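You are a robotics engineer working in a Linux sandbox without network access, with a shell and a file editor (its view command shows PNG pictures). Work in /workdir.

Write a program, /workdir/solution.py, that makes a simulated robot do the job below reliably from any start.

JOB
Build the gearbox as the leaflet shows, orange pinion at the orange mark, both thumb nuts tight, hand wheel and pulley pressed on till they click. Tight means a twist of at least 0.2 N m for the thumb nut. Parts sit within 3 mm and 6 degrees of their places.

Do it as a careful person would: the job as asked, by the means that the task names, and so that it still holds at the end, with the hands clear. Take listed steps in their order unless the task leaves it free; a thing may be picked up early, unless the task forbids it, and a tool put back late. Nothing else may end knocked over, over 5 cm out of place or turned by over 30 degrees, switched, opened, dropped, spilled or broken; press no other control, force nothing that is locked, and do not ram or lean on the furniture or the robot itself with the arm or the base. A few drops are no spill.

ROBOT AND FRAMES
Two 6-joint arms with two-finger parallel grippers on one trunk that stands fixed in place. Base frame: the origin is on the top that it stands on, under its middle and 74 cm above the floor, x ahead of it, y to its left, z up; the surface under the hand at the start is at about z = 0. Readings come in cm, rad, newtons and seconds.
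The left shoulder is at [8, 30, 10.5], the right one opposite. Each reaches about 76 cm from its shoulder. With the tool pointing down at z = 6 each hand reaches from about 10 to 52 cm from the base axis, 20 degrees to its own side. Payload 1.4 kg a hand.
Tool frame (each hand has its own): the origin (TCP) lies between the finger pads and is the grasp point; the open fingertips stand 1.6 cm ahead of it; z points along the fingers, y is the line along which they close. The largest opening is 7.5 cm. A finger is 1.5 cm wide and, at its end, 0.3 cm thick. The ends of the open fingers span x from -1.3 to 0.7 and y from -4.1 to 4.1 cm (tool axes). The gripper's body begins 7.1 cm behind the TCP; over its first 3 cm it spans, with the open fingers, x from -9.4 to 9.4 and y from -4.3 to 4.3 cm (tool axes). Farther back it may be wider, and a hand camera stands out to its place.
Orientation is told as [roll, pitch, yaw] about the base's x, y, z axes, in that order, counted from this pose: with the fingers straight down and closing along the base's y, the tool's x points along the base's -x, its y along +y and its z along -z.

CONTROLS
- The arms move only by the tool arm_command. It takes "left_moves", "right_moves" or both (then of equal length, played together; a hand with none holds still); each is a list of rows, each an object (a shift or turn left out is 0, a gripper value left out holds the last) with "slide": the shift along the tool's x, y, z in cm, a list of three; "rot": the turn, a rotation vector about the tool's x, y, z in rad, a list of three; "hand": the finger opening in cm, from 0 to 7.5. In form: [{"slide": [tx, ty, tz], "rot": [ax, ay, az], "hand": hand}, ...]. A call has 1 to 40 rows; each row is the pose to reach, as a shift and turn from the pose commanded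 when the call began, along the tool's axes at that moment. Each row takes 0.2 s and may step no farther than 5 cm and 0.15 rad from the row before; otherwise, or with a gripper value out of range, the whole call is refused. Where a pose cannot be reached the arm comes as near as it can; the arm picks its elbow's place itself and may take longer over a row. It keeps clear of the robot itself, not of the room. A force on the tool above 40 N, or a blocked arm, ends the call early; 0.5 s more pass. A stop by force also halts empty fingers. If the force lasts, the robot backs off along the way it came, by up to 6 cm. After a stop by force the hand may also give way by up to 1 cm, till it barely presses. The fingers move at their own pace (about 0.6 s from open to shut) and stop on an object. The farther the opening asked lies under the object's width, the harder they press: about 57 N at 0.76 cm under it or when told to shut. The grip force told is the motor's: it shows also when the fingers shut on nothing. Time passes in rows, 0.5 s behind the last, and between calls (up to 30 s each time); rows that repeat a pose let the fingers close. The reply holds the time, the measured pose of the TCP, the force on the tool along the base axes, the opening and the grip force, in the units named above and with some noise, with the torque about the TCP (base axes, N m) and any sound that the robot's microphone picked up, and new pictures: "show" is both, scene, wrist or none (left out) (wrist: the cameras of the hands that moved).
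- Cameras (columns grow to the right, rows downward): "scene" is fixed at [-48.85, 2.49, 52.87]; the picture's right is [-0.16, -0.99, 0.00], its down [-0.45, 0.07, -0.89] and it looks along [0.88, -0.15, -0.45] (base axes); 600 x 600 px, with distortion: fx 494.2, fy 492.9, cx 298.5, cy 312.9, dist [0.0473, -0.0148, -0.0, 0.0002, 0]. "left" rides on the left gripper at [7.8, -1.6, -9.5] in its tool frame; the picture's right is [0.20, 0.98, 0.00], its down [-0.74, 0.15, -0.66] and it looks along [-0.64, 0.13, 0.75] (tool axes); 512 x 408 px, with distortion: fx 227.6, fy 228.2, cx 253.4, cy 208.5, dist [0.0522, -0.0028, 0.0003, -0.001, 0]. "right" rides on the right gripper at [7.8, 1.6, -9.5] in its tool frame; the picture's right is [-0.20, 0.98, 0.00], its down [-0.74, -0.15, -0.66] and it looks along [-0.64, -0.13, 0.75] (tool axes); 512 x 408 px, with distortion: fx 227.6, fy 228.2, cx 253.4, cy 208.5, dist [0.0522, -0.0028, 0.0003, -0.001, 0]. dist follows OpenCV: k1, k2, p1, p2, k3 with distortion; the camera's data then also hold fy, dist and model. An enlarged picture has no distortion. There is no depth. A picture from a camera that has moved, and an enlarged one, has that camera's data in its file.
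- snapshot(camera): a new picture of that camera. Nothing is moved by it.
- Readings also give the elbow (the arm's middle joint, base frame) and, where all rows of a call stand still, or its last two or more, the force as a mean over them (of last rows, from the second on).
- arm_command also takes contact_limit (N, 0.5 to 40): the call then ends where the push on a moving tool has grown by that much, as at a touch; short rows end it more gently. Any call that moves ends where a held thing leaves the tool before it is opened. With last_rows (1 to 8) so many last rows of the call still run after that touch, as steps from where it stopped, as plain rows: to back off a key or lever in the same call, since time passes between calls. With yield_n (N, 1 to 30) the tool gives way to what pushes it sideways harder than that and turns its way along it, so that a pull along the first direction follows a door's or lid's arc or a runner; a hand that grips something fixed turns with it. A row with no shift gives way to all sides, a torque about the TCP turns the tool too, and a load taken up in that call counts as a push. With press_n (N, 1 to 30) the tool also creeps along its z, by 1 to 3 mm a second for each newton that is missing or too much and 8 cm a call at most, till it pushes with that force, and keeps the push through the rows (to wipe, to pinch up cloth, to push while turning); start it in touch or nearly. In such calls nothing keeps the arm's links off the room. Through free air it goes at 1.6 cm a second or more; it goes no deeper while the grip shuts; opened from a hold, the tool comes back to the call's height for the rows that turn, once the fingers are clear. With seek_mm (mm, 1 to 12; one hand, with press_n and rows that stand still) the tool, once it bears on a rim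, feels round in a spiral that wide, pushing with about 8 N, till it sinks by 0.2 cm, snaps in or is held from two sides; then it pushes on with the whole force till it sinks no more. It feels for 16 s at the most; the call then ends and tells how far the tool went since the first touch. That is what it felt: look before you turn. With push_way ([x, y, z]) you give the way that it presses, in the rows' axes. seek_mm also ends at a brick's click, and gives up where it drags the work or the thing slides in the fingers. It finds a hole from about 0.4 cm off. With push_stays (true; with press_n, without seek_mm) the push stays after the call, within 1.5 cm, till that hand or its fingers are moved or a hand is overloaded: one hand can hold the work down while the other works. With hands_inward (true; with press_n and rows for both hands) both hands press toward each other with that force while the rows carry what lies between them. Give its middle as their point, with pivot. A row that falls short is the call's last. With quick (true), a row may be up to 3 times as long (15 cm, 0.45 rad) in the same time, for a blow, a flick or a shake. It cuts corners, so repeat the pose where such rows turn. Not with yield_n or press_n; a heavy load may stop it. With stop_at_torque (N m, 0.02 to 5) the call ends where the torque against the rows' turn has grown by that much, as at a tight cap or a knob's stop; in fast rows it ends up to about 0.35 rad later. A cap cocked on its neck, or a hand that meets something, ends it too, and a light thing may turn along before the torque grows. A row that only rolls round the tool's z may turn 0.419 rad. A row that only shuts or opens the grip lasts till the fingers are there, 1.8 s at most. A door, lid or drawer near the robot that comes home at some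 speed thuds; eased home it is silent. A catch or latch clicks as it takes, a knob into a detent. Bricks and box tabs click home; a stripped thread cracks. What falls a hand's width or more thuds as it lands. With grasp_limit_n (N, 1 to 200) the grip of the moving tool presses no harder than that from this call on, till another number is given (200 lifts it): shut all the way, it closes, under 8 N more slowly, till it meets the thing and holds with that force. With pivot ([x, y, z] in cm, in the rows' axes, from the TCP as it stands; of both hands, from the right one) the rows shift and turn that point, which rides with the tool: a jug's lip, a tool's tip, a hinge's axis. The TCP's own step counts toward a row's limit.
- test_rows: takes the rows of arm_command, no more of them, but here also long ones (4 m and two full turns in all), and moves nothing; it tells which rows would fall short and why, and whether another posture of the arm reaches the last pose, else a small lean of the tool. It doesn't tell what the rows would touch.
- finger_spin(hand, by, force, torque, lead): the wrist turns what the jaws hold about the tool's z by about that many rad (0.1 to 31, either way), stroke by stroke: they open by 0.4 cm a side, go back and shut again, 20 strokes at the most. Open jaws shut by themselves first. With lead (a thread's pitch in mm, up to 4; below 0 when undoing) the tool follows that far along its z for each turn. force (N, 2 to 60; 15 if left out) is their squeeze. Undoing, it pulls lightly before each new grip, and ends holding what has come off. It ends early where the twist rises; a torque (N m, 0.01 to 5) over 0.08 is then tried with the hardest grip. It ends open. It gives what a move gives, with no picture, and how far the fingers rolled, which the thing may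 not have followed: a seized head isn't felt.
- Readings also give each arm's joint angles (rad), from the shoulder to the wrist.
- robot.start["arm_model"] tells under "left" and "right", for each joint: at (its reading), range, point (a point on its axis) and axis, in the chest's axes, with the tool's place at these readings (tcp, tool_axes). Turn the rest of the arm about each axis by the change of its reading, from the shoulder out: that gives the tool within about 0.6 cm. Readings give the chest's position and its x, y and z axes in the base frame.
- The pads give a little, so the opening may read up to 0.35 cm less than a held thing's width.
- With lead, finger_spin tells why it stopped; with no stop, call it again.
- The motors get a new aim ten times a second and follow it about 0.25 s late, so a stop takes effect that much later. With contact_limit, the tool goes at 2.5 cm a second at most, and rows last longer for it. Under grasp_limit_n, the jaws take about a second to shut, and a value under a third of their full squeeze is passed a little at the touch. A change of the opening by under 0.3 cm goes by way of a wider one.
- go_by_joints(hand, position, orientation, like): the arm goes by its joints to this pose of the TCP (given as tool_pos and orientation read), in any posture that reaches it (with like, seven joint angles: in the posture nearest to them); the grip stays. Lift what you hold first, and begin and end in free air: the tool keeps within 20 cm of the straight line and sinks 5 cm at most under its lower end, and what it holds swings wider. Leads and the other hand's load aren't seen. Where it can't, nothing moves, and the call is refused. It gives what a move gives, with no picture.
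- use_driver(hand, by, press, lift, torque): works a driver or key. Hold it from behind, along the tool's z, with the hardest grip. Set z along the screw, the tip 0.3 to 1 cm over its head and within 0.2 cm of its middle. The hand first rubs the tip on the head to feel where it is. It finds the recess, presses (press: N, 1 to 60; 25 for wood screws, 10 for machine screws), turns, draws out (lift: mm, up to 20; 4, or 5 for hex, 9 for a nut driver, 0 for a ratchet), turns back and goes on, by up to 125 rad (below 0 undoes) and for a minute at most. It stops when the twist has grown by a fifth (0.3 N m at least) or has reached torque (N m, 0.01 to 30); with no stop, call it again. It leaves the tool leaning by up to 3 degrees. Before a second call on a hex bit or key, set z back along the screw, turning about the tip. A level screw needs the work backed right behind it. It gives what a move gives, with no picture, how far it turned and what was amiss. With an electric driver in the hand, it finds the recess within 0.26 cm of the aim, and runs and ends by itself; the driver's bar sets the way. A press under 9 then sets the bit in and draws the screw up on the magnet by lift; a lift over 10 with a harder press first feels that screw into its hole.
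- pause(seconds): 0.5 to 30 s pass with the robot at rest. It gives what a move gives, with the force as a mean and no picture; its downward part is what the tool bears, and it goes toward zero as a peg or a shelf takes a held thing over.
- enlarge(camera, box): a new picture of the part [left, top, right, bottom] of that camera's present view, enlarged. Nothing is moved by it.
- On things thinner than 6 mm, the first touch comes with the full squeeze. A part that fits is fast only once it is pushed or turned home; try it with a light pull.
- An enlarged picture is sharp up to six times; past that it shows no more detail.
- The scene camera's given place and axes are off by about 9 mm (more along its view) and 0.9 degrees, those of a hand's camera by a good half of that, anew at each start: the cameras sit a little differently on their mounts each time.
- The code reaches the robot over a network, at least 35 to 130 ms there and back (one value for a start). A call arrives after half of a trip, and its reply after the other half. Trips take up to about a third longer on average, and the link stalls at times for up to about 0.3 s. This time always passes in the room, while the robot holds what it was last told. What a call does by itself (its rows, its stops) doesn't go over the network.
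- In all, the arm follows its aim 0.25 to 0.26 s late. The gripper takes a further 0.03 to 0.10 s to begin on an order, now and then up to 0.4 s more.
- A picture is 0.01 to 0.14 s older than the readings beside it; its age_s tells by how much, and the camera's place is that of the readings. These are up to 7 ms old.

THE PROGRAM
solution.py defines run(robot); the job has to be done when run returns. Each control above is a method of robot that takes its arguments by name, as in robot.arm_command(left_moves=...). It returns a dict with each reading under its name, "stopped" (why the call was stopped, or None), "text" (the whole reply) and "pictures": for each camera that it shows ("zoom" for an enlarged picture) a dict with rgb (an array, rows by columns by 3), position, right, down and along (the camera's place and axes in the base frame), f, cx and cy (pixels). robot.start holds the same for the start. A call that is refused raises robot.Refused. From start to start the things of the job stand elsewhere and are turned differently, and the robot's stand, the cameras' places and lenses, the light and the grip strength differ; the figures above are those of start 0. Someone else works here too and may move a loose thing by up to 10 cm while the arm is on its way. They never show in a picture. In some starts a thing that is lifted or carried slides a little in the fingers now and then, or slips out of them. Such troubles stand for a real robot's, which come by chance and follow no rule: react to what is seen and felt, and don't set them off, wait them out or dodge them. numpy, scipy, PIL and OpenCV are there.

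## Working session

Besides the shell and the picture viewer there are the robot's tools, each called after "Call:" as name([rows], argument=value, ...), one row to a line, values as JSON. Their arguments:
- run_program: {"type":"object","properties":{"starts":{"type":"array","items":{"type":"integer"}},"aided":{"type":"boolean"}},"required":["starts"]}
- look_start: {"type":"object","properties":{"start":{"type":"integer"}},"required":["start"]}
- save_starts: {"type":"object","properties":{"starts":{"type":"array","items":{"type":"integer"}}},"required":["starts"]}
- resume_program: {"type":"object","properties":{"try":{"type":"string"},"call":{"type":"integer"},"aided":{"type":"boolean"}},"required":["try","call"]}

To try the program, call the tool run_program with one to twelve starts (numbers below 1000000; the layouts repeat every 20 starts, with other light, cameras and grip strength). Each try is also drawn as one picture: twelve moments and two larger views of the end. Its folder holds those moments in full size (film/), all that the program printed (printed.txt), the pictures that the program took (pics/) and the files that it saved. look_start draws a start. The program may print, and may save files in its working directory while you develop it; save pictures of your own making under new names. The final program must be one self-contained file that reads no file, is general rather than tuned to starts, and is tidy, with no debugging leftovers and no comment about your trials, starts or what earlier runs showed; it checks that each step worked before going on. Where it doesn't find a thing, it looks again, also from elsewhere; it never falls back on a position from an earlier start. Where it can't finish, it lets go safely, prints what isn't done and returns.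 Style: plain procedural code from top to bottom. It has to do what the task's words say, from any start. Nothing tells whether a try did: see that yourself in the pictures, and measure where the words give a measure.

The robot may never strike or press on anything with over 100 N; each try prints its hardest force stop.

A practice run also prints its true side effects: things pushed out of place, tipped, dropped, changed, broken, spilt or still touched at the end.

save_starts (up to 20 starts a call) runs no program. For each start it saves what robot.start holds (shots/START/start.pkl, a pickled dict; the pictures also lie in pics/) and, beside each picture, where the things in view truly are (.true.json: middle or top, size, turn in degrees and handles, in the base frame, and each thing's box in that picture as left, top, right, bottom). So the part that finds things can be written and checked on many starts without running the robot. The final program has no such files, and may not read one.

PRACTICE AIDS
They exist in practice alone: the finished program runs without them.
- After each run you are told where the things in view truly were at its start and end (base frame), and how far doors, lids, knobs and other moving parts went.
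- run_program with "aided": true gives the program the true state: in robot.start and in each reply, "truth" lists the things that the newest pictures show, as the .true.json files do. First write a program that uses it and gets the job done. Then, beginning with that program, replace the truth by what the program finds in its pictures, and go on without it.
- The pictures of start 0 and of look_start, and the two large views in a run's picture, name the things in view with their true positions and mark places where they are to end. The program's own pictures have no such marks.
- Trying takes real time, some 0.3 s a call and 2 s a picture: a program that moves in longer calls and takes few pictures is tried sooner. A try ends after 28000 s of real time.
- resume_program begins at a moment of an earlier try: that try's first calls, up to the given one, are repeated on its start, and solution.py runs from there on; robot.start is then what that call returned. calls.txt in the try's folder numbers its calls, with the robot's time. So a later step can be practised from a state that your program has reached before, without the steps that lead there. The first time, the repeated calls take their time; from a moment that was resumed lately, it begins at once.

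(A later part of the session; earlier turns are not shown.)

```bash
cd /workdir; wc -l src/*.py dev/hook.py; cat src/10_geometry.py src/20_shapes.py
```

```text
   147 src/10_geometry.py
   131 src/20_shapes.py
   187 src/30_vision.py
   172 src/40_arms.py
   253 src/50_room.py
   146 src/60_calibration.py
   221 src/65_finding.py
    97 src/68_survey.py
   272 src/70_handling.py
   417 src/80_building.py
    44 dev/hook.py
  2087 total
"""Builds the printed gearbox as its leaflet shows.

The hand cameras find the parts and calibrate the arms on the gearbox base. Every part is measured
on the table and again in the fingers, steered over its place by eye, set in by feel and checked.
Lengths are in cm, angles in rad, poses are 4 x 4 matrices.
"""
from itertools import takewhile
from types import SimpleNamespace

import cv2
import numpy as np
from scipy.optimize import least_squares, linear_sum_assignment
from scipy.spatial import ConvexHull

cv2.setNumThreads(1)
DEG = np.pi / 180


class Trouble(Exception):
    """A step did not work, and may be tried again."""


class GiveUp(Exception):
    """The job cannot go on."""


# ---------------------------------------------------------------------------------------- poses

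def rot(vector):
    return cv2.Rodrigues(np.asarray(vector, float).reshape(3))[0]


def rotvec(matrix):
    return cv2.Rodrigues(np.ascontiguousarray(matrix))[0].ravel()


def pose(place=(0, 0, 0), turn=None):
    T = np.eye(4)
    T[:3, 3] = place
    if turn is not None:
        T[:3, :3] = turn
    return T


def upright(x, y, z=0.0, yaw=0.0):
    return pose((x, y, z), rot((0, 0, yaw)))


def inverse(T):
    return pose(-T[:3, :3].T @ T[:3, 3], T[:3, :3].T)


def carry(T, points):
    return np.asarray(points, float) @ T[:3, :3].T + T[:3, 3]


def from_twist(twist):
    return pose(twist[3:], rot(twist[:3]))


def to_twist(T):
    return np.r_[rotvec(T[:3, :3]), T[:3, 3]]


def shifted(T, by):
    return pose(T[:3, 3] + by, T[:3, :3])


def heading(T):
    return np.arctan2(T[1, 0], T[0, 0])


def wrap(angle, period=2 * np.pi):
    return (angle + period / 2) % period - period / 2


def length(vector):
    return float(np.linalg.norm(vector))


# ----------------------------------------------------------------------------------- kinematics
# Joint angles count from the posture with the upper arm upright and the fingers straight down.

JOINT_AXES = np.array([[0, 0, 1], [0, 1, 0], [0, 1, 0], [0, 1, 0], [-1, 0, 0], [0, 0, -1.0]])
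JOINT_POINTS = np.array([[0, 0, 0], [2, 0, 10.5], [2, 0, 36.9], [26.5, 0, 42.9], [26.5, 0, 35.5], [26.5, 0, 35.5]])
JOINT_LOW = np.array([-2.5, -1.0, -1.2, -3.0, -1.3, -2.0])
JOINT_HIGH = np.array([2.5, 1.9, 1.35, -0.075, 1.3, 2.0])
DOWN = np.diag([-1.0, 1.0, -1.0])
TOOL_AT_ZERO = pose((22.1, 0, 18.87), DOWN)
WRIST_IN_TOOL = np.array([-4.4, 0, -16.63])
LINK_MASSES = ((1, (2, 0, 23.7), 1.5), (2, (14, 0, 42), 1.0), (3, (29, 0, 38), 0.5), (5, (26.5, 0, 28), 1.1))
STANDS = {"left": np.array([6.0, 30.0, 0.0]), "right": np.array([6.0, -30.0, 0.0])}


def link_poses(stand, q):
    T, links = stand, []
    for axis, point, angle in zip(JOINT_AXES, JOINT_POINTS, q):
        turn = rot(axis * angle)
        T = T @ pose(point - turn @ point, turn)
        links.append(T)
    return links


def forward(stand, q):
    return link_poses(stand, q)[-1] @ TOOL_AT_ZERO


def joint_lines(links):
    axes = np.array([T[:3, :3] @ axis for T, axis in zip(links, JOINT_AXES)])
    return axes, np.array([carry(T, point) for T, point in zip(links, JOINT_POINTS)])


def backward(stand, T):
    """The joint angles for a tool pose, or None beyond the arm's length."""
    T = inverse(stand) @ T
    wrist = carry(T, WRIST_IN_TOOL)
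    swing = np.arctan2(wrist[1], wrist[0])
    M = rot((0, 0, -swing)) @ T[:3, :3] @ DOWN
    pitch, roll, spin = np.arctan2(M[0, 2], M[2, 2]), np.arcsin(np.clip(M[1, 2], -1, 1)), -np.arctan2(M[1, 0], M[1, 1])
    out, up = np.hypot(wrist[0], wrist[1]) + 7.4 * np.sin(pitch) - 2, wrist[2] + 7.4 * np.cos(pitch) - 10.5
    upper, lower = 26.4, np.hypot(24.5, 6)
    cosine = (out * out + up * up - upper * upper - lower * lower) / (2 * upper * lower)
    if abs(cosine) > 1:
        return None
    bend = np.arccos(cosine)
    shoulder = np.arctan2(out, up) - np.arctan2(lower * np.sin(bend), upper + lower * cosine)
    elbow = bend - np.arctan2(24.5, 6)
    return np.array([swing, shoulder, elbow, pitch - shoulder - elbow, roll, spin])


def within_limits(q, margin=0.0):
    return q is not None and bool(np.all(q > JOINT_LOW + margin) and np.all(q < JOINT_HIGH - margin))


def weight_torques(q):
    links = link_poses(np.eye(4), q)
    axes, points = joint_lines(links)
    torques = np.zeros(6)
    for link, centre, mass in LINK_MASSES:
        lever = carry(links[link], centre) - points[:link + 1]
        torques[:link + 1] += 0.0981 * mass * (axes[:link + 1, 1] * lever[:, 0] - axes[:link + 1, 0] * lever[:, 1])
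    return torques


def tool_turn(yaw, lean=0.0, roll=0.0):
    """Fingers down, the camera behind them as seen along yaw, the tips swung ahead by lean."""
    return rot((0, 0, yaw)) @ rot((0, -lean, 0)) @ rot((roll, 0, 0)) @ DOWN


# --------------------------------------------------------------------------------------- shapes
# A shape is a set of convex pieces. A piece's column is its footprint, a rounded box, with its
# top: x, y, half length, half width, corner radius, top.

def piece(corners, colour, column=None):
    return SimpleNamespace(corners=np.array(corners, float), colour=colour, column=column)


def turned(levels, colour, x=0.0, y=0.0):
    """A round piece through these pairs of radius and height."""
    turns = np.arange(32) * np.pi / 16
    corners = [(x + 1.002 * r * np.cos(a), y + 1.002 * r * np.sin(a), z) for r, z in levels for a in turns]
    return piece(corners, colour, (x, y, 0, 0, max(levels)[0], levels[-1][1]))


def drum(radius, low, high, colour, x=0.0, y=0.0, chamfer=0.03):
    return turned([(radius - chamfer, low), (radius, low + chamfer), (radius, high - chamfer), (radius - chamfer, high)],
                  colour, x, y)


def toothed(count, low, colour):
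    pitch = count / 10
    flank = [(pitch - 0.3, 0.15), (pitch, 0.13), (pitch + 0.2, 0.05)]
    tooth = [(r, side * half, low + z) for r, half in flank for side in (-1, 1) for z in (0.25, 0.75)]
    tooth += [(r, side * 0.02, low + z) for r in (pitch - 0.3, pitch + 0.15) for side in (-1, 1) for z in (0, 1)]
    body = turned([(pitch - 0.25, low), (pitch - 0.25, low + 1)], colour)
    body.column = (0, 0, 0, 0, pitch + 0.2, low + 1)
    return [body] + [piece(carry(upright(0, 0, 0, 2 * np.pi * k / count), tooth), colour) for k in range(count)]


def block(half_x, half_y, low, high, colour, x=0.0, y=0.0):
    corners = [(x + a * half_x, y + b * half_y, z) for a in (-1, 1) for b in (-1, 1) for z in (low, high)]
    return piece(corners, colour, (x, y, half_x, half_y, 0, high))


def edge_samples(hull, spacing):
    """Rows of point, direction and the normals of the two faces, along a hull's edges."""
    rows, normals = [], hull.equations[:, :3]
    for face, others in enumerate(hull.neighbors):
        for corner, other in enumerate(others):
            if other > face and normals[face] @ normals[other] < 0.99999:
                a, b = hull.points[np.delete(hull.simplices[face], corner)]
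                count = max(1, round(length(b - a) / spacing))
                points = a + np.outer((np.arange(count) + 0.5) / count, b - a)
                rows.append(np.c_[points, np.tile(np.r_[(b - a) / length(b - a), normals[face], normals[other]], (count, 1))])
    return np.vstack(rows)


def make_shape(pieces, spacing=0.2):
    hulls = [ConvexHull(p.corners) for p in pieces]
    faces = [np.unique(hull.equations.round(6), axis=0) for hull in hulls]
    edges = [edge_samples(hull, spacing) for hull in hulls]
    return SimpleNamespace(
        pieces=pieces, colours=np.array([p.colour for p in pieces]), faces=np.vstack(faces),
        first_face=np.cumsum([0] + [len(f) for f in faces[:-1]]), edges=np.vstack(edges),
        owner=np.repeat(np.arange(len(pieces)), [len(e) for e in edges]),
        corners=np.vstack([p.corners for p in pieces]),
        columns=np.array([p.column for p in pieces if p.column is not None]))


def make_kind(name, colour, pieces, spacing=0.2, period=0.0, **facts):
    """A kind of thing. period is the turn about its axis after which it looks the same."""
    shape = make_shape(pieces, spacing)
    hull = shape.corners[ConvexHull(shape.corners).vertices]
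    hull = hull[::1 + len(hull) // 40] if len(hull) > 8 else np.vstack([hull, shape.edges[::12, :3]])
    return SimpleNamespace(name=name, colour=colour, shape=shape, period=period, hull=hull,
                           height=shape.columns[:, 5].max(), radius=np.hypot(*shape.corners[:, :2].T).max(), **facts)


PLATE_TOP, BUSHING_TOP, AXLE_TOP, STUD_TOP = 1.4, 1.8, 6.0, 7.4
AXLE_X = (-5.4675, -1.8225, 1.8225, 5.4675)
STUD_X = (-10.2, 10.2)
RACK_X = (-5.4, -1.8, 1.8, 5.4)
HANDLE_SWEEP = (0, 0, 0, 0, 2.7, 3.2)
STUD_SIDE = [(0.39, PLATE_TOP), (0.39, STUD_TOP - 0.35), (0.27, STUD_TOP)]

# A part is gripped with the finger tips "low" above its foot, where it is "width" wide.
BASE = make_kind(
    "base", "plate",
    [block(12.2, 4.0, PLATE_TOP - 0.01, PLATE_TOP, "plate"), block(2.0, 0.8, PLATE_TOP, PLATE_TOP + 0.02, "orange", -6.6, -2.9)]
    + [turned([(0.8, PLATE_TOP), (0.8, BUSHING_TOP)], "brass", x) for x in AXLE_X]
    + [turned(STUD_SIDE, "steel", x) for x in STUD_X], 0.25, 2 * np.pi)
RACK = make_kind("axle rack", "grey", [block(7.2, 2.0, 0, 2.0, "grey")], 0.3, np.pi)
REST = make_kind("cover rest", "wood", [block(0.5, 3.0, 0, 1.6, "wood", x) for x in (-7.9, 7.9)], 0.3, np.pi)
AXLE = make_kind(
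    "axle", "steel", [turned([(0.3, 0), (0.4, 0.1), (0.4, 5.5)], "steel"), turned([(0.4, 5.5), (0.3, 5.6)], "bright steel")],
    0.2, low=2.3, width=0.8)
SPACER = make_kind("spacer", "white", [drum(0.8, 0, 1.2, "white", chamfer=0.05)], 0.1, low=0.25, width=1.6)
SLEEVE = make_kind("sleeve", "black", [drum(1.0, 0, 4.05, "black", chamfer=0.05)], 0.15, low=1.4, width=2.0)
PINION = make_kind(
    "pinion", "orange", toothed(12, 0, "orange")
    + [drum(0.9, 1, 3.55, "orange"), drum(0.7, 3.5, 4.4, "orange"), drum(0.6, 4.3, 5.6, "orange", chamfer=0.12)],
    0.15, np.pi / 6, low=1.7, width=1.8)
DOUBLE_GEAR = make_kind(
    "double gear", "green", toothed(24, 0, "green") + toothed(12, 1.2, "green") + [drum(0.85, 1, 2.4, "green")],
    0.15, np.pi / 12, low=1.25, width=2.75)
OUTPUT_GEAR = make_kind(
    "output gear", "blue", toothed(24, 0, "blue")
    + [drum(0.9, 0.9, 1.15, "blue"), drum(0.7, 1.1, 2.0, "blue"), drum(0.6, 1.9, 3.2, "blue", chamfer=0.12)],
    0.15, np.pi / 12, low=1.3, width=1.4)
COVER = make_kind("cover", "teal", [block(11.6, 2.5, 0, 0.5, "teal")], 0.25, np.pi, low=-0.5, width=5.0)
NUT = make_kind(
    "thumb nut", "brass", [drum(0.8, 0, 0.45, "brass"), drum(1.3, 0.4, 1.4, "brass", chamfer=0.05)], 0.12, low=0.4, width=2.6)
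WHEEL = make_kind(
    "hand wheel", "orange", [drum(1.0, 0, 0.45, "orange"), piece(drum(2.7, 0.4, 1.2, "orange").corners, "orange", HANDLE_SWEEP)],
    0.2, low=0.3, width=5.4)
PULLEY = make_kind(
    "pulley", "blue", [turned([(1.9, 0), (1.9, 0.3), (1.45, 0.7)], "blue"), turned([(1.45, 0.7), (1.9, 1.1), (1.9, 1.4)], "blue")],
    0.2, low=0.2, width=3.8)

# A finger's sections in the tool frame: z, then x and thickness of its near and of its far edge.
FINGER_SECTIONS = ((1.48, 0.62, 0.26, -0.56, 0.26), (-1.24, 0.65, 0.74, -2.64, 1.7),
                   (-5.1, 0.62, 2.4, -4.55, 2.3), (-6.6, 0.62, 2.4, -4.55, 2.3))
WIDEST = 7.5


def finger_pieces(sign, gap=0.0):
    sections = [[(x, sign * (gap / 2 + y), z) for x, thick in (edges[:2], edges[2:]) for y in (0, thick)]
                for z, *edges in FINGER_SECTIONS]
    return [piece(a + b, "finger") for a, b in zip(sections, sections[1:])]


FINGERS = {sign: make_shape(finger_pieces(sign), 1.0) for sign in (-1, 1)}
OPEN_FINGERS = make_shape(finger_pieces(-1, WIDEST)[:2] + finger_pieces(1, WIDEST)[:2], 0.25)
PALM = make_shape([block(5.2, 5.5, -10.0, -5.0, "finger", -4.2)], 2.0)


def hand_shapes(tool, gap):
    return [(FINGERS[sign], tool @ pose((0, sign * gap / 2, 0))) for sign in (-1, 1)] + [(PALM, tool)]
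```

```bash
cd /workdir; cat src/30_vision.py src/40_arms.py
```

```text
# --------------------------------------------------------------------------------------- vision
# Tints are the logarithms of red over green, blue over green and brightness, taken against the
# table's. Each colour has the range of tints it takes in light and shade.

TABLE_RGB = np.array([100.0, 108.0, 88.0])
COLOURS = {
    "table": ((-0.06, -0.1, -0.9), (0.05, 0.06, 0.4)),
    "plate": ((0.07, -0.03, -0.4), (0.17, 0.2, 0.9)),
    "orange": ((0.5, -1.3, -1.0), (1.3, -0.1, 0.7)),
    "brass": ((0.22, -1.4, -1.0), (0.52, -0.35, 0.8)),
    "green": ((-1.2, -0.9, -1.5), (-0.3, -0.1, 0.4)),
    "blue": ((-0.9, 0.5, -1.5), (-0.15, 1.1, 0.4)),
    "paper": ((0.04, 0.0, 0.05), (0.18, 0.22, 1.0)),
    "white": ((0.07, 0.02, -0.7), (0.2, 0.22, 1.0)),
    "black": ((-0.05, 0.03, -3.0), (0.2, 0.35, -0.8)),
    "finger": ((0.0, 0.06, -3.0), (0.2, 0.35, -0.2)),
    "grey": ((-0.02, 0.13, -0.9), (0.12, 0.32, 0.1)),
    "teal": ((-0.4, 0.08, -0.7), (-0.08, 0.35, 0.3)),
    "wood": ((0.3, -0.45, -0.7), (0.6, -0.1, 0.4)),
}
TINT_SLACK = np.array([0.04, 0.06, 0.15], np.float32)
# The mixes of red, green and blue that rise at the edge of a coloured thing, but not at a shadow's.
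EDGE_MIXES = {"orange": (1.3, -1.0, -0.3), "brass": (0.7, 0.4, -1.25), "green": (-1.4, 1.9, -0.7),
              "blue": (-1.0, -0.2, 1.35), "teal": (-2.6, 0.8, 2.0), "grey": (0.3, -2.6, 2.85)}


def shades(view):
    if "shades" not in view.layers:
        view.layers["shades"] = cv2.GaussianBlur(np.float32(view.rgb * (TABLE_RGB / view.arm.table)), (0, 0), 0.7)
    return view.layers["shades"]


def tints(view):
    if "tints" not in view.layers:
        logs = cv2.log(shades(view) + 8) - np.float32(np.log(TABLE_RGB + 8))
        view.layers["tints"] = cv2.transform(logs, np.array([[1, -1, 0], [0, -1, 1], [0.35, 0.45, 0.2]]))
    return view.layers["tints"]


def likeness(view, colour):
    """How much each pixel looks like the colour, from 0 to 1."""
    if colour not in view.layers:
        low, high = np.float32(COLOURS[colour])
        beyond = (tints(view) - np.clip(tints(view), low, high)) / TINT_SLACK
        view.layers[colour] = 1 / (1 + cv2.transform(beyond * beyond, np.ones((1, 3))))
    return view.layers[colour]


def sample(image, pixels):
    grid = pixels.reshape(len(pixels), -1, 2).astype(np.float32)
    values = cv2.remap(image, grid, None, cv2.INTER_LINEAR, borderMode=cv2.BORDER_REPLICATE)
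    return values.reshape(pixels.shape[:-1] + image.shape[2:])


def project(view, points):
    local = carry(inverse(view.camera), points)
    return view.f * local[..., :2] / np.maximum(local[..., 2:], 0.5) + view.centre


def rays(view, pixels):
    flat = (np.asarray(pixels, float) - view.centre) / view.f
    return np.concatenate([flat, np.ones_like(flat[..., :1])], -1) @ view.camera[:3, :3].T


def on_level(view, pixels, z):
    """Where the lines of sight through the pixels meet the level z."""
    ways, eye = rays(view, pixels), view.camera[:3, 3]
    return eye + ways * (z - eye[2]) / np.minimum(ways[..., 2:], -0.02)


def in_picture(view, pixels, margin=3):
    return np.all((pixels > margin) & (pixels < np.array(view.rgb.shape[1::-1]) - margin), -1)


def hit_depths(view, pixels, shape, T, swell=0.0):
    """For each line of sight and each piece, the depth at which they meet."""
    normals = shape.faces[:, :3] @ T[:3, :3].T
    room = np.float32(swell - shape.faces[:, 3] - normals @ (view.camera[:3, 3] - T[:3, 3]))
    slopes = np.float32(rays(view, pixels)) @ np.float32(normals.T) + np.float32(1e-9)
    depths = room / slopes
    entry = np.maximum.reduceat(np.where(slopes < 0, depths, -np.inf), shape.first_face, axis=1)
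    leave = np.minimum.reduceat(np.where(slopes > 0, depths, np.inf), shape.first_face, axis=1)
    return np.where((entry < leave) & (entry > 0), entry, np.inf)


def outline(view, shape, T, others=()):
    """The visible points of a shape's outline, with their pixels, outward normals and colours."""
    sight = carry(inverse(T), view.camera[:3, 3]) - shape.edges[:, :3]
    facing = np.stack([(sight * shape.edges[:, k:k + 3]).sum(1) for k in (6, 9)])
    chosen = np.flatnonzero(facing[0] * facing[1] < 0)
    edges, colours = shape.edges[chosen], shape.colours[shape.owner[chosen]]
    points = carry(T, edges[:, :3])
    pixels = project(view, points)
    middles = np.array([p.corners.mean(0) for p in shape.pieces])[shape.owner[chosen]]
    normals = (project(view, carry(T, edges[:, :3] + 0.01 * edges[:, 3:6])) - pixels)[:, ::-1] * (1, -1)
    normals /= np.linalg.norm(normals, axis=1, keepdims=True) + 1e-9
    normals *= np.sign(((pixels - project(view, carry(T, middles))) * normals).sum(1))[:, None]
    depths = carry(inverse(view.camera), points)[:, 2:]
    seen = in_picture(view, pixels) & (depths[:, 0] > 3)
    for other, place in [(shape, T), *others]:
        hits = hit_depths(view, pixels + 1.5 * normals, other, place, 0.0 if other is shape else 0.02)
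        alike = (colours[:, None] == other.colours) & (hits < np.inf)
        seen &= ~((hits < depths - 0.25) | alike).any(1)
    for other, place in () if "finger" in shape.colours else hand_shapes(view.tool, view.gap):
        seen &= ~(hit_depths(view, pixels, other, place, 0.06) < depths - 0.1).any(1)
    return SimpleNamespace(points=edges[seen, :3], pixels=pixels[seen], normals=normals[seen], colours=colours[seen])


def edge_evidence(view, line, offsets):
    """The contrast across the outline, and how well the colours suit it, at offsets from it."""
    spots, step = line.pixels[:, None] + offsets, line.normals[:, None]
    change = sample(shades(view), spots - step) - sample(shades(view), spots + step)
    contrast = np.sqrt((change * change).sum(-1) + 4 * (change[..., 0] - change[..., 1]) ** 2)
    suits = np.full(contrast.shape, 0.5, np.float32)
    for colour in set(line.colours) & set(COLOURS):
        rows, layer = line.colours == colour, likeness(view, colour)
        inner, outer = (sample(layer, spots[rows] + side * view.blur * step[rows]) for side in (-1, 1))
        suits[rows] = inner * (1 - (0.5 if colour == "white" else 0.8) * outer)
        if colour in EDGE_MIXES:
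            contrast[rows] = np.maximum(change[rows] @ np.float32(EDGE_MIXES[colour]), 0)
    return contrast, suits


def thinned(line, most):
    rows = np.linspace(0, len(line.points) - 1, min(most, len(line.points))).astype(int)
    return SimpleNamespace(**{name: values[rows] for name, values in vars(line).items()})


def best_shift(view, line, reach, steps=12):
    """The shift in pixels that lays the outline best on the picture, and how well."""
    axis = np.linspace(-reach, reach, 2 * steps + 1)
    shifts = np.stack(np.meshgrid(axis, axis), -1).reshape(-1, 2)
    contrast, suits = edge_evidence(view, thinned(line, 120), shifts)
    scores = (suits * contrast / (contrast + 15)).mean(0) * (1 - 0.1 * (shifts ** 2).sum(1) / reach ** 2)
    return shifts[scores.argmax()], float(scores.max())


def edge_peaks(view, line, reach):
    """Along each normal, the places of the edges and their strength."""
    steps = np.arange(-np.ceil(reach), np.ceil(reach) + 0.1, 1.0)
    contrast, suits = edge_evidence(view, line, steps[:, None] * line.normals[:, None])
    before, here, after = contrast[:, :-2], contrast[:, 1:-1], contrast[:, 2:]
    places = steps[1:-1] + np.clip(0.5 * (before - after) / np.minimum(before - 2 * here + after, -1e-6), -0.5, 0.5)
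    return places, (here > before) * (here >= after) * suits[:, 1:-1] * here ** 2 / (here ** 2 + 12 ** 2)


def fit(view, shape, guess, slack, search=0.0, others=(), start=None):
    """The pose at which a shape's outline meets the picture's edges.

    slack says how far the pose may be from the guess: three turns and three shifts, in the shape's
    own axes. search is how far in cm the outline is looked for. The result has the pose, the share
    of the visible outline that was found, the share that is visible, and the information gained.
    """
    T, firmness = guess if start is None else start, np.diag(1 / np.square(slack))
    result = SimpleNamespace(pose=T, found=0.0, points=0, information=np.zeros((6, 6)), line=None)
    middle = shape.corners.mean(0)
    scale = view.f / max(3.0, carry(inverse(view.camera) @ T, middle)[2])
    line = outline(view, shape, T, others)
    if len(line.points) < 12:
        return result
    shift, _ = best_shift(view, line, max(search * scale, 2.0), int(np.clip(search * scale / 1.5, 3, 24)))
    for reach in (max(4.0, 0.2 * scale), max(3.5, 0.1 * scale), 3.5):
        line.pixels = line.pixels + shift
        places, strength = edge_peaks(view, line, reach)
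        for width in np.array([0.5, 0.35, 0.25, 0.2]) * reach:
            local = carry(inverse(view.camera) @ T, line.points)
            pixels = view.f * local[:, :2] / local[:, 2:] + view.centre
            misses = places - ((pixels + shift - line.pixels) * line.normals).sum(1)[:, None]
            weights = strength * np.exp(-0.5 * (misses / width) ** 2)
            support = weights.sum(1)
            miss = (weights * misses).sum(1) / (support + 1e-9) + line.normals @ shift
            across = np.c_[line.normals, -(local[:, :2] * line.normals).sum(1) / local[:, 2]] * view.f / local[:, 2:]
            across = across @ view.camera[:3, :3].T @ T[:3, :3]
            slopes = np.c_[np.cross(line.points, across), across]
            trust = support / (support + 0.2) * min(1.0, 40 / len(miss)) / (0.6 * width) ** 2
            swelling = trust @ slopes / (trust.sum() + (0.25 + 0.004 * scale) ** -2)
            weighted = (slopes - swelling) * trust[:, None]
            information, drift = weighted.T @ slopes, to_twist(inverse(guess) @ T)
            T = T @ from_twist(np.linalg.solve(information + firmness, weighted.T @ miss - firmness @ drift))
            shift = np.zeros(2)
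        result = SimpleNamespace(pose=T, found=float((support > 0.15).mean()), points=len(miss), information=information, line=line)
        line = outline(view, shape, T, others)
        if len(line.points) < 12:
            break
    return result


# ----------------------------------------------------------------------------------------- arms
# An arm's errors hold, for its six joints each, the offset, the sag under load and the slack,
# then how its camera sits against the given mount, and how its stand sits on the table. Friction leaves a joint behind its aim, at
# one or the other side of a band, according to the way it went last.

BAND = np.array([0.58, 1.86, 1.68, 1.43, 1.03, 1.4]) * DEG
BAND_MIDDLE = np.array([0, 0, -0.32, 0.15, 0.06, 0]) * DEG
USUAL_ERRORS = np.r_[[0] * 6, 0, 0.04, 0.1, 0.17, 0.25, 0, -0.18, [-0.06] * 5, [0] * 7, -0.7, [0] * 4] * DEG
ERROR_SIZES = np.r_[np.r_[1, 1, 1.2, 4, 3, 3, [0.15] * 6, [0.05] * 6, [0.6] * 3] * DEG, 0.5, 0.5, 1, DEG, DEG, 1e-4, 2, 2, 1]
PICTURE_SIZE = np.array([512, 408])

world = SimpleNamespace()


def read_tool(reply, side):
    roll, pitch, yaw = reply[side + "_orientation"]
    return pose(reply[side + "_tool_pos"], rot((0, 0, yaw)) @ rot((0, pitch, 0)) @ rot((roll, 0, 0)) @ DOWN)


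def given_camera(picture):
    left, _, right = np.linalg.svd(np.stack([picture["right"], picture["down"], picture["along"]], 1))
    return pose(picture["position"], left @ right)


def make_arm(side, start):
    tool, picture = read_tool(start, side), start["pictures"][side]
    stand = pose(STANDS[side])
    q = backward(stand, tool)
    return SimpleNamespace(
        side=side, nominal=stand, stand=stand, q=q, aim=q.copy(), home=q.copy(), way=np.zeros(6), errors=USUAL_ERRORS.copy(),
        gap=start[side + "_finger_gap"], mount=inverse(tool) @ given_camera(picture), table=TABLE_RGB,
        lens=(picture["f"], np.array([picture["cx"], picture["cy"]]), picture["dist"][0]),
        fingers=None, sightings=[], held=None, grip=None, first_grip=None)


def note_readings(reply):
    world.heard += str(reply.get("heard") or "")
    for arm in world.arms:
        q = backward(arm.nominal, read_tool(reply, arm.side))
        arm.q, arm.gap = arm.q if q is None else q, reply[arm.side + "_finger_gap"]
    return reply


def joint_errors(arm, q, way):
    return arm.errors[:6] + arm.errors[6:12] * weight_torques(q) + arm.errors[12:18] * way


def true_joints(arm):
    return arm.q + joint_errors(arm, arm.q, arm.way)


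def tool_at(arm, q, way):
    return forward(arm.stand, q + joint_errors(arm, q, way))


def tool_now(arm):
    return forward(arm.stand, true_joints(arm))


def joints_for(arm, T, margin=0.0):
    """The true joint angles for a tool pose, or None if it is out of reach."""
    joints = backward(arm.stand, T)
    return joints if joints is not None and within_limits(joints - arm.errors[:6], margin) else None


def camera_in_tool(arm):
    return arm.mount @ from_twist(arm.errors[18:24])


def place_view(view):
    """Sets a picture's tool and camera poses by the arm's present calibration."""
    view.tool = tool_at(view.arm, view.q, view.way)
    view.camera, view.layers = view.tool @ camera_in_tool(view.arm), {}
    return view


def make_view(arm, picture):
    return place_view(SimpleNamespace(
        arm=arm, rgb=picture["rgb"], f=picture["f"], centre=np.array([picture["cx"], picture["cy"]]),
        q=arm.q, way=arm.way, gap=arm.gap, other=arm_balls(other_arm(arm), true_joints(other_arm(arm))),
        blur=2.0 + 0.3 * picture["f"] / arm.lens[0]))


def look(arm, points=None, margin=1.0):
    """A picture from the hand's camera, enlarged round the points with a margin in cm."""
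    low, high = np.zeros(2), PICTURE_SIZE
    if points is not None:
        f, centre, bulge = arm.lens
        local = carry(inverse(tool_now(arm) @ camera_in_tool(arm)), points)
        depths = np.maximum(local[:, 2:], 3.0)
        flat = np.clip(local[:, :2] / depths, -1.2, 1.2)
        pixels = centre + f * flat * (1 + bulge * (flat * flat).sum(1, keepdims=True))
        first, last = np.clip([(pixels - f * margin / depths).min(0), (pixels + f * margin / depths).max(0)], 0, PICTURE_SIZE)
        size = PICTURE_SIZE * np.clip(((last - first) / PICTURE_SIZE).max(), 0.28, 1)
        low = np.clip((first + last - size) / 2, 0, PICTURE_SIZE - size)
        high = low + size
    box = [int(value) for value in (*low, *high)]
    return make_view(arm, world.robot.enlarge(camera=arm.side, box=box)["pictures"]["zoom"])


def send(arm, aims, gap=None, **options):
    """One command through these joint aims."""
    origin, rows = inverse(forward(arm.nominal, arm.aim)), []
    for aim in aims:
        twist = to_twist(origin @ forward(arm.nominal, aim))
        rows.append({"slide": twist[3:].tolist(), "rot": twist[:3].tolist()})
        if gap is not None:
            rows[-1]["hand"] = float(np.clip(gap, 0, WIDEST))
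    reply = note_readings(world.robot.arm_command(**{arm.side + "_moves": rows}, **options))
    arm.aim = aims[-1]
    if reply["stopped"] or "press_n" in options:
        arm.aim, arm.way = arm.q + BAND_MIDDLE, np.zeros(6)
    return reply


def follow(arm, path, gap=None, rest=1, touching=False, **options):
    """Moves through true joint angles, each aim set ahead by the friction."""
    joints, way, aims, ways = true_joints(arm), arm.way, [], []
    for goal in list(path) + [path[-1]] * rest:
        moving = ((goal - joints) * way > 0) | (np.abs(goal - joints) > 0.12 * DEG)
        way, joints = np.where(moving, np.sign(goal - joints), way), np.where(moving, goal, joints)
        last = aims[-1] if aims else arm.aim
        aim = joints - joint_errors(arm, joints - arm.errors[:6], way) + BAND_MIDDLE + way * BAND / 2
        step = to_twist(inverse(forward(arm.nominal, last)) @ forward(arm.nominal, aim))
        count = 1 + int(max(length(step[:3]) / 0.14, length(step[3:]) / 4.6))
        aims += list(np.linspace(last, aim, count + 1)[1:])
        ways += [way] * count
    for rows in np.array_split(np.arange(len(aims)), 1 + len(aims) // 28):
        arm.way = ways[rows[-1]]
        reply = send(arm, [aims[row] for row in rows], gap, **options)
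        if reply["stopped"]:
            return reply
    if not touching and "press_n" not in options:
        arm.aim = arm.q + BAND_MIDDLE + way * BAND / 2
    return reply


def between(A, B, share):
    return pose(A[:3, 3] + share * (B[:3, 3] - A[:3, 3]), rot(share * rotvec(B[:3, :3] @ A[:3, :3].T)) @ A[:3, :3])


def unstopped(reply):
    if reply["stopped"]:
        raise Trouble("the hand was stopped: " + str(reply["stopped"]))
    return reply


def slide_to(arm, T, pace=1.5, **options):
    """Moves the tool straight to a pose, by so many cm a row."""
    start = tool_now(arm)
    twist = to_twist(inverse(start) @ T)
    count = int(np.ceil(max(length(twist[3:]) / pace, length(twist[:3]) / 0.08, 1)))
    path = [joints_for(arm, between(start, T, (row + 1) / count), -0.03) for row in range(count)]
    if any(joints is None for joints in path):
        raise Trouble("a pose is out of reach")
    return unstopped(follow(arm, path, **options))


def settle(arm, T, gap=None):
    """Takes up a pose close by, with every joint arriving the way that it will go on downward."""
    goal, lower = joints_for(arm, T, -0.03), joints_for(arm, shifted(T, (0, 0, -1)), -0.1)
    if goal is None or lower is None:
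        raise Trouble("a pose is out of reach")
    way = np.where(np.abs(lower - goal) > 0.1 * DEG, np.sign(lower - goal), 1)
    run_up = way * np.maximum(0.45 * DEG, 0.4 * np.abs(lower - goal))
    unstopped(follow(arm, [goal - share * run_up for share in (1, 1, 0.5, 0.15, 0)], gap))


def set_fingers(arm, gap, **options):
    return send(arm, [arm.aim] * 2, gap, **options)
```

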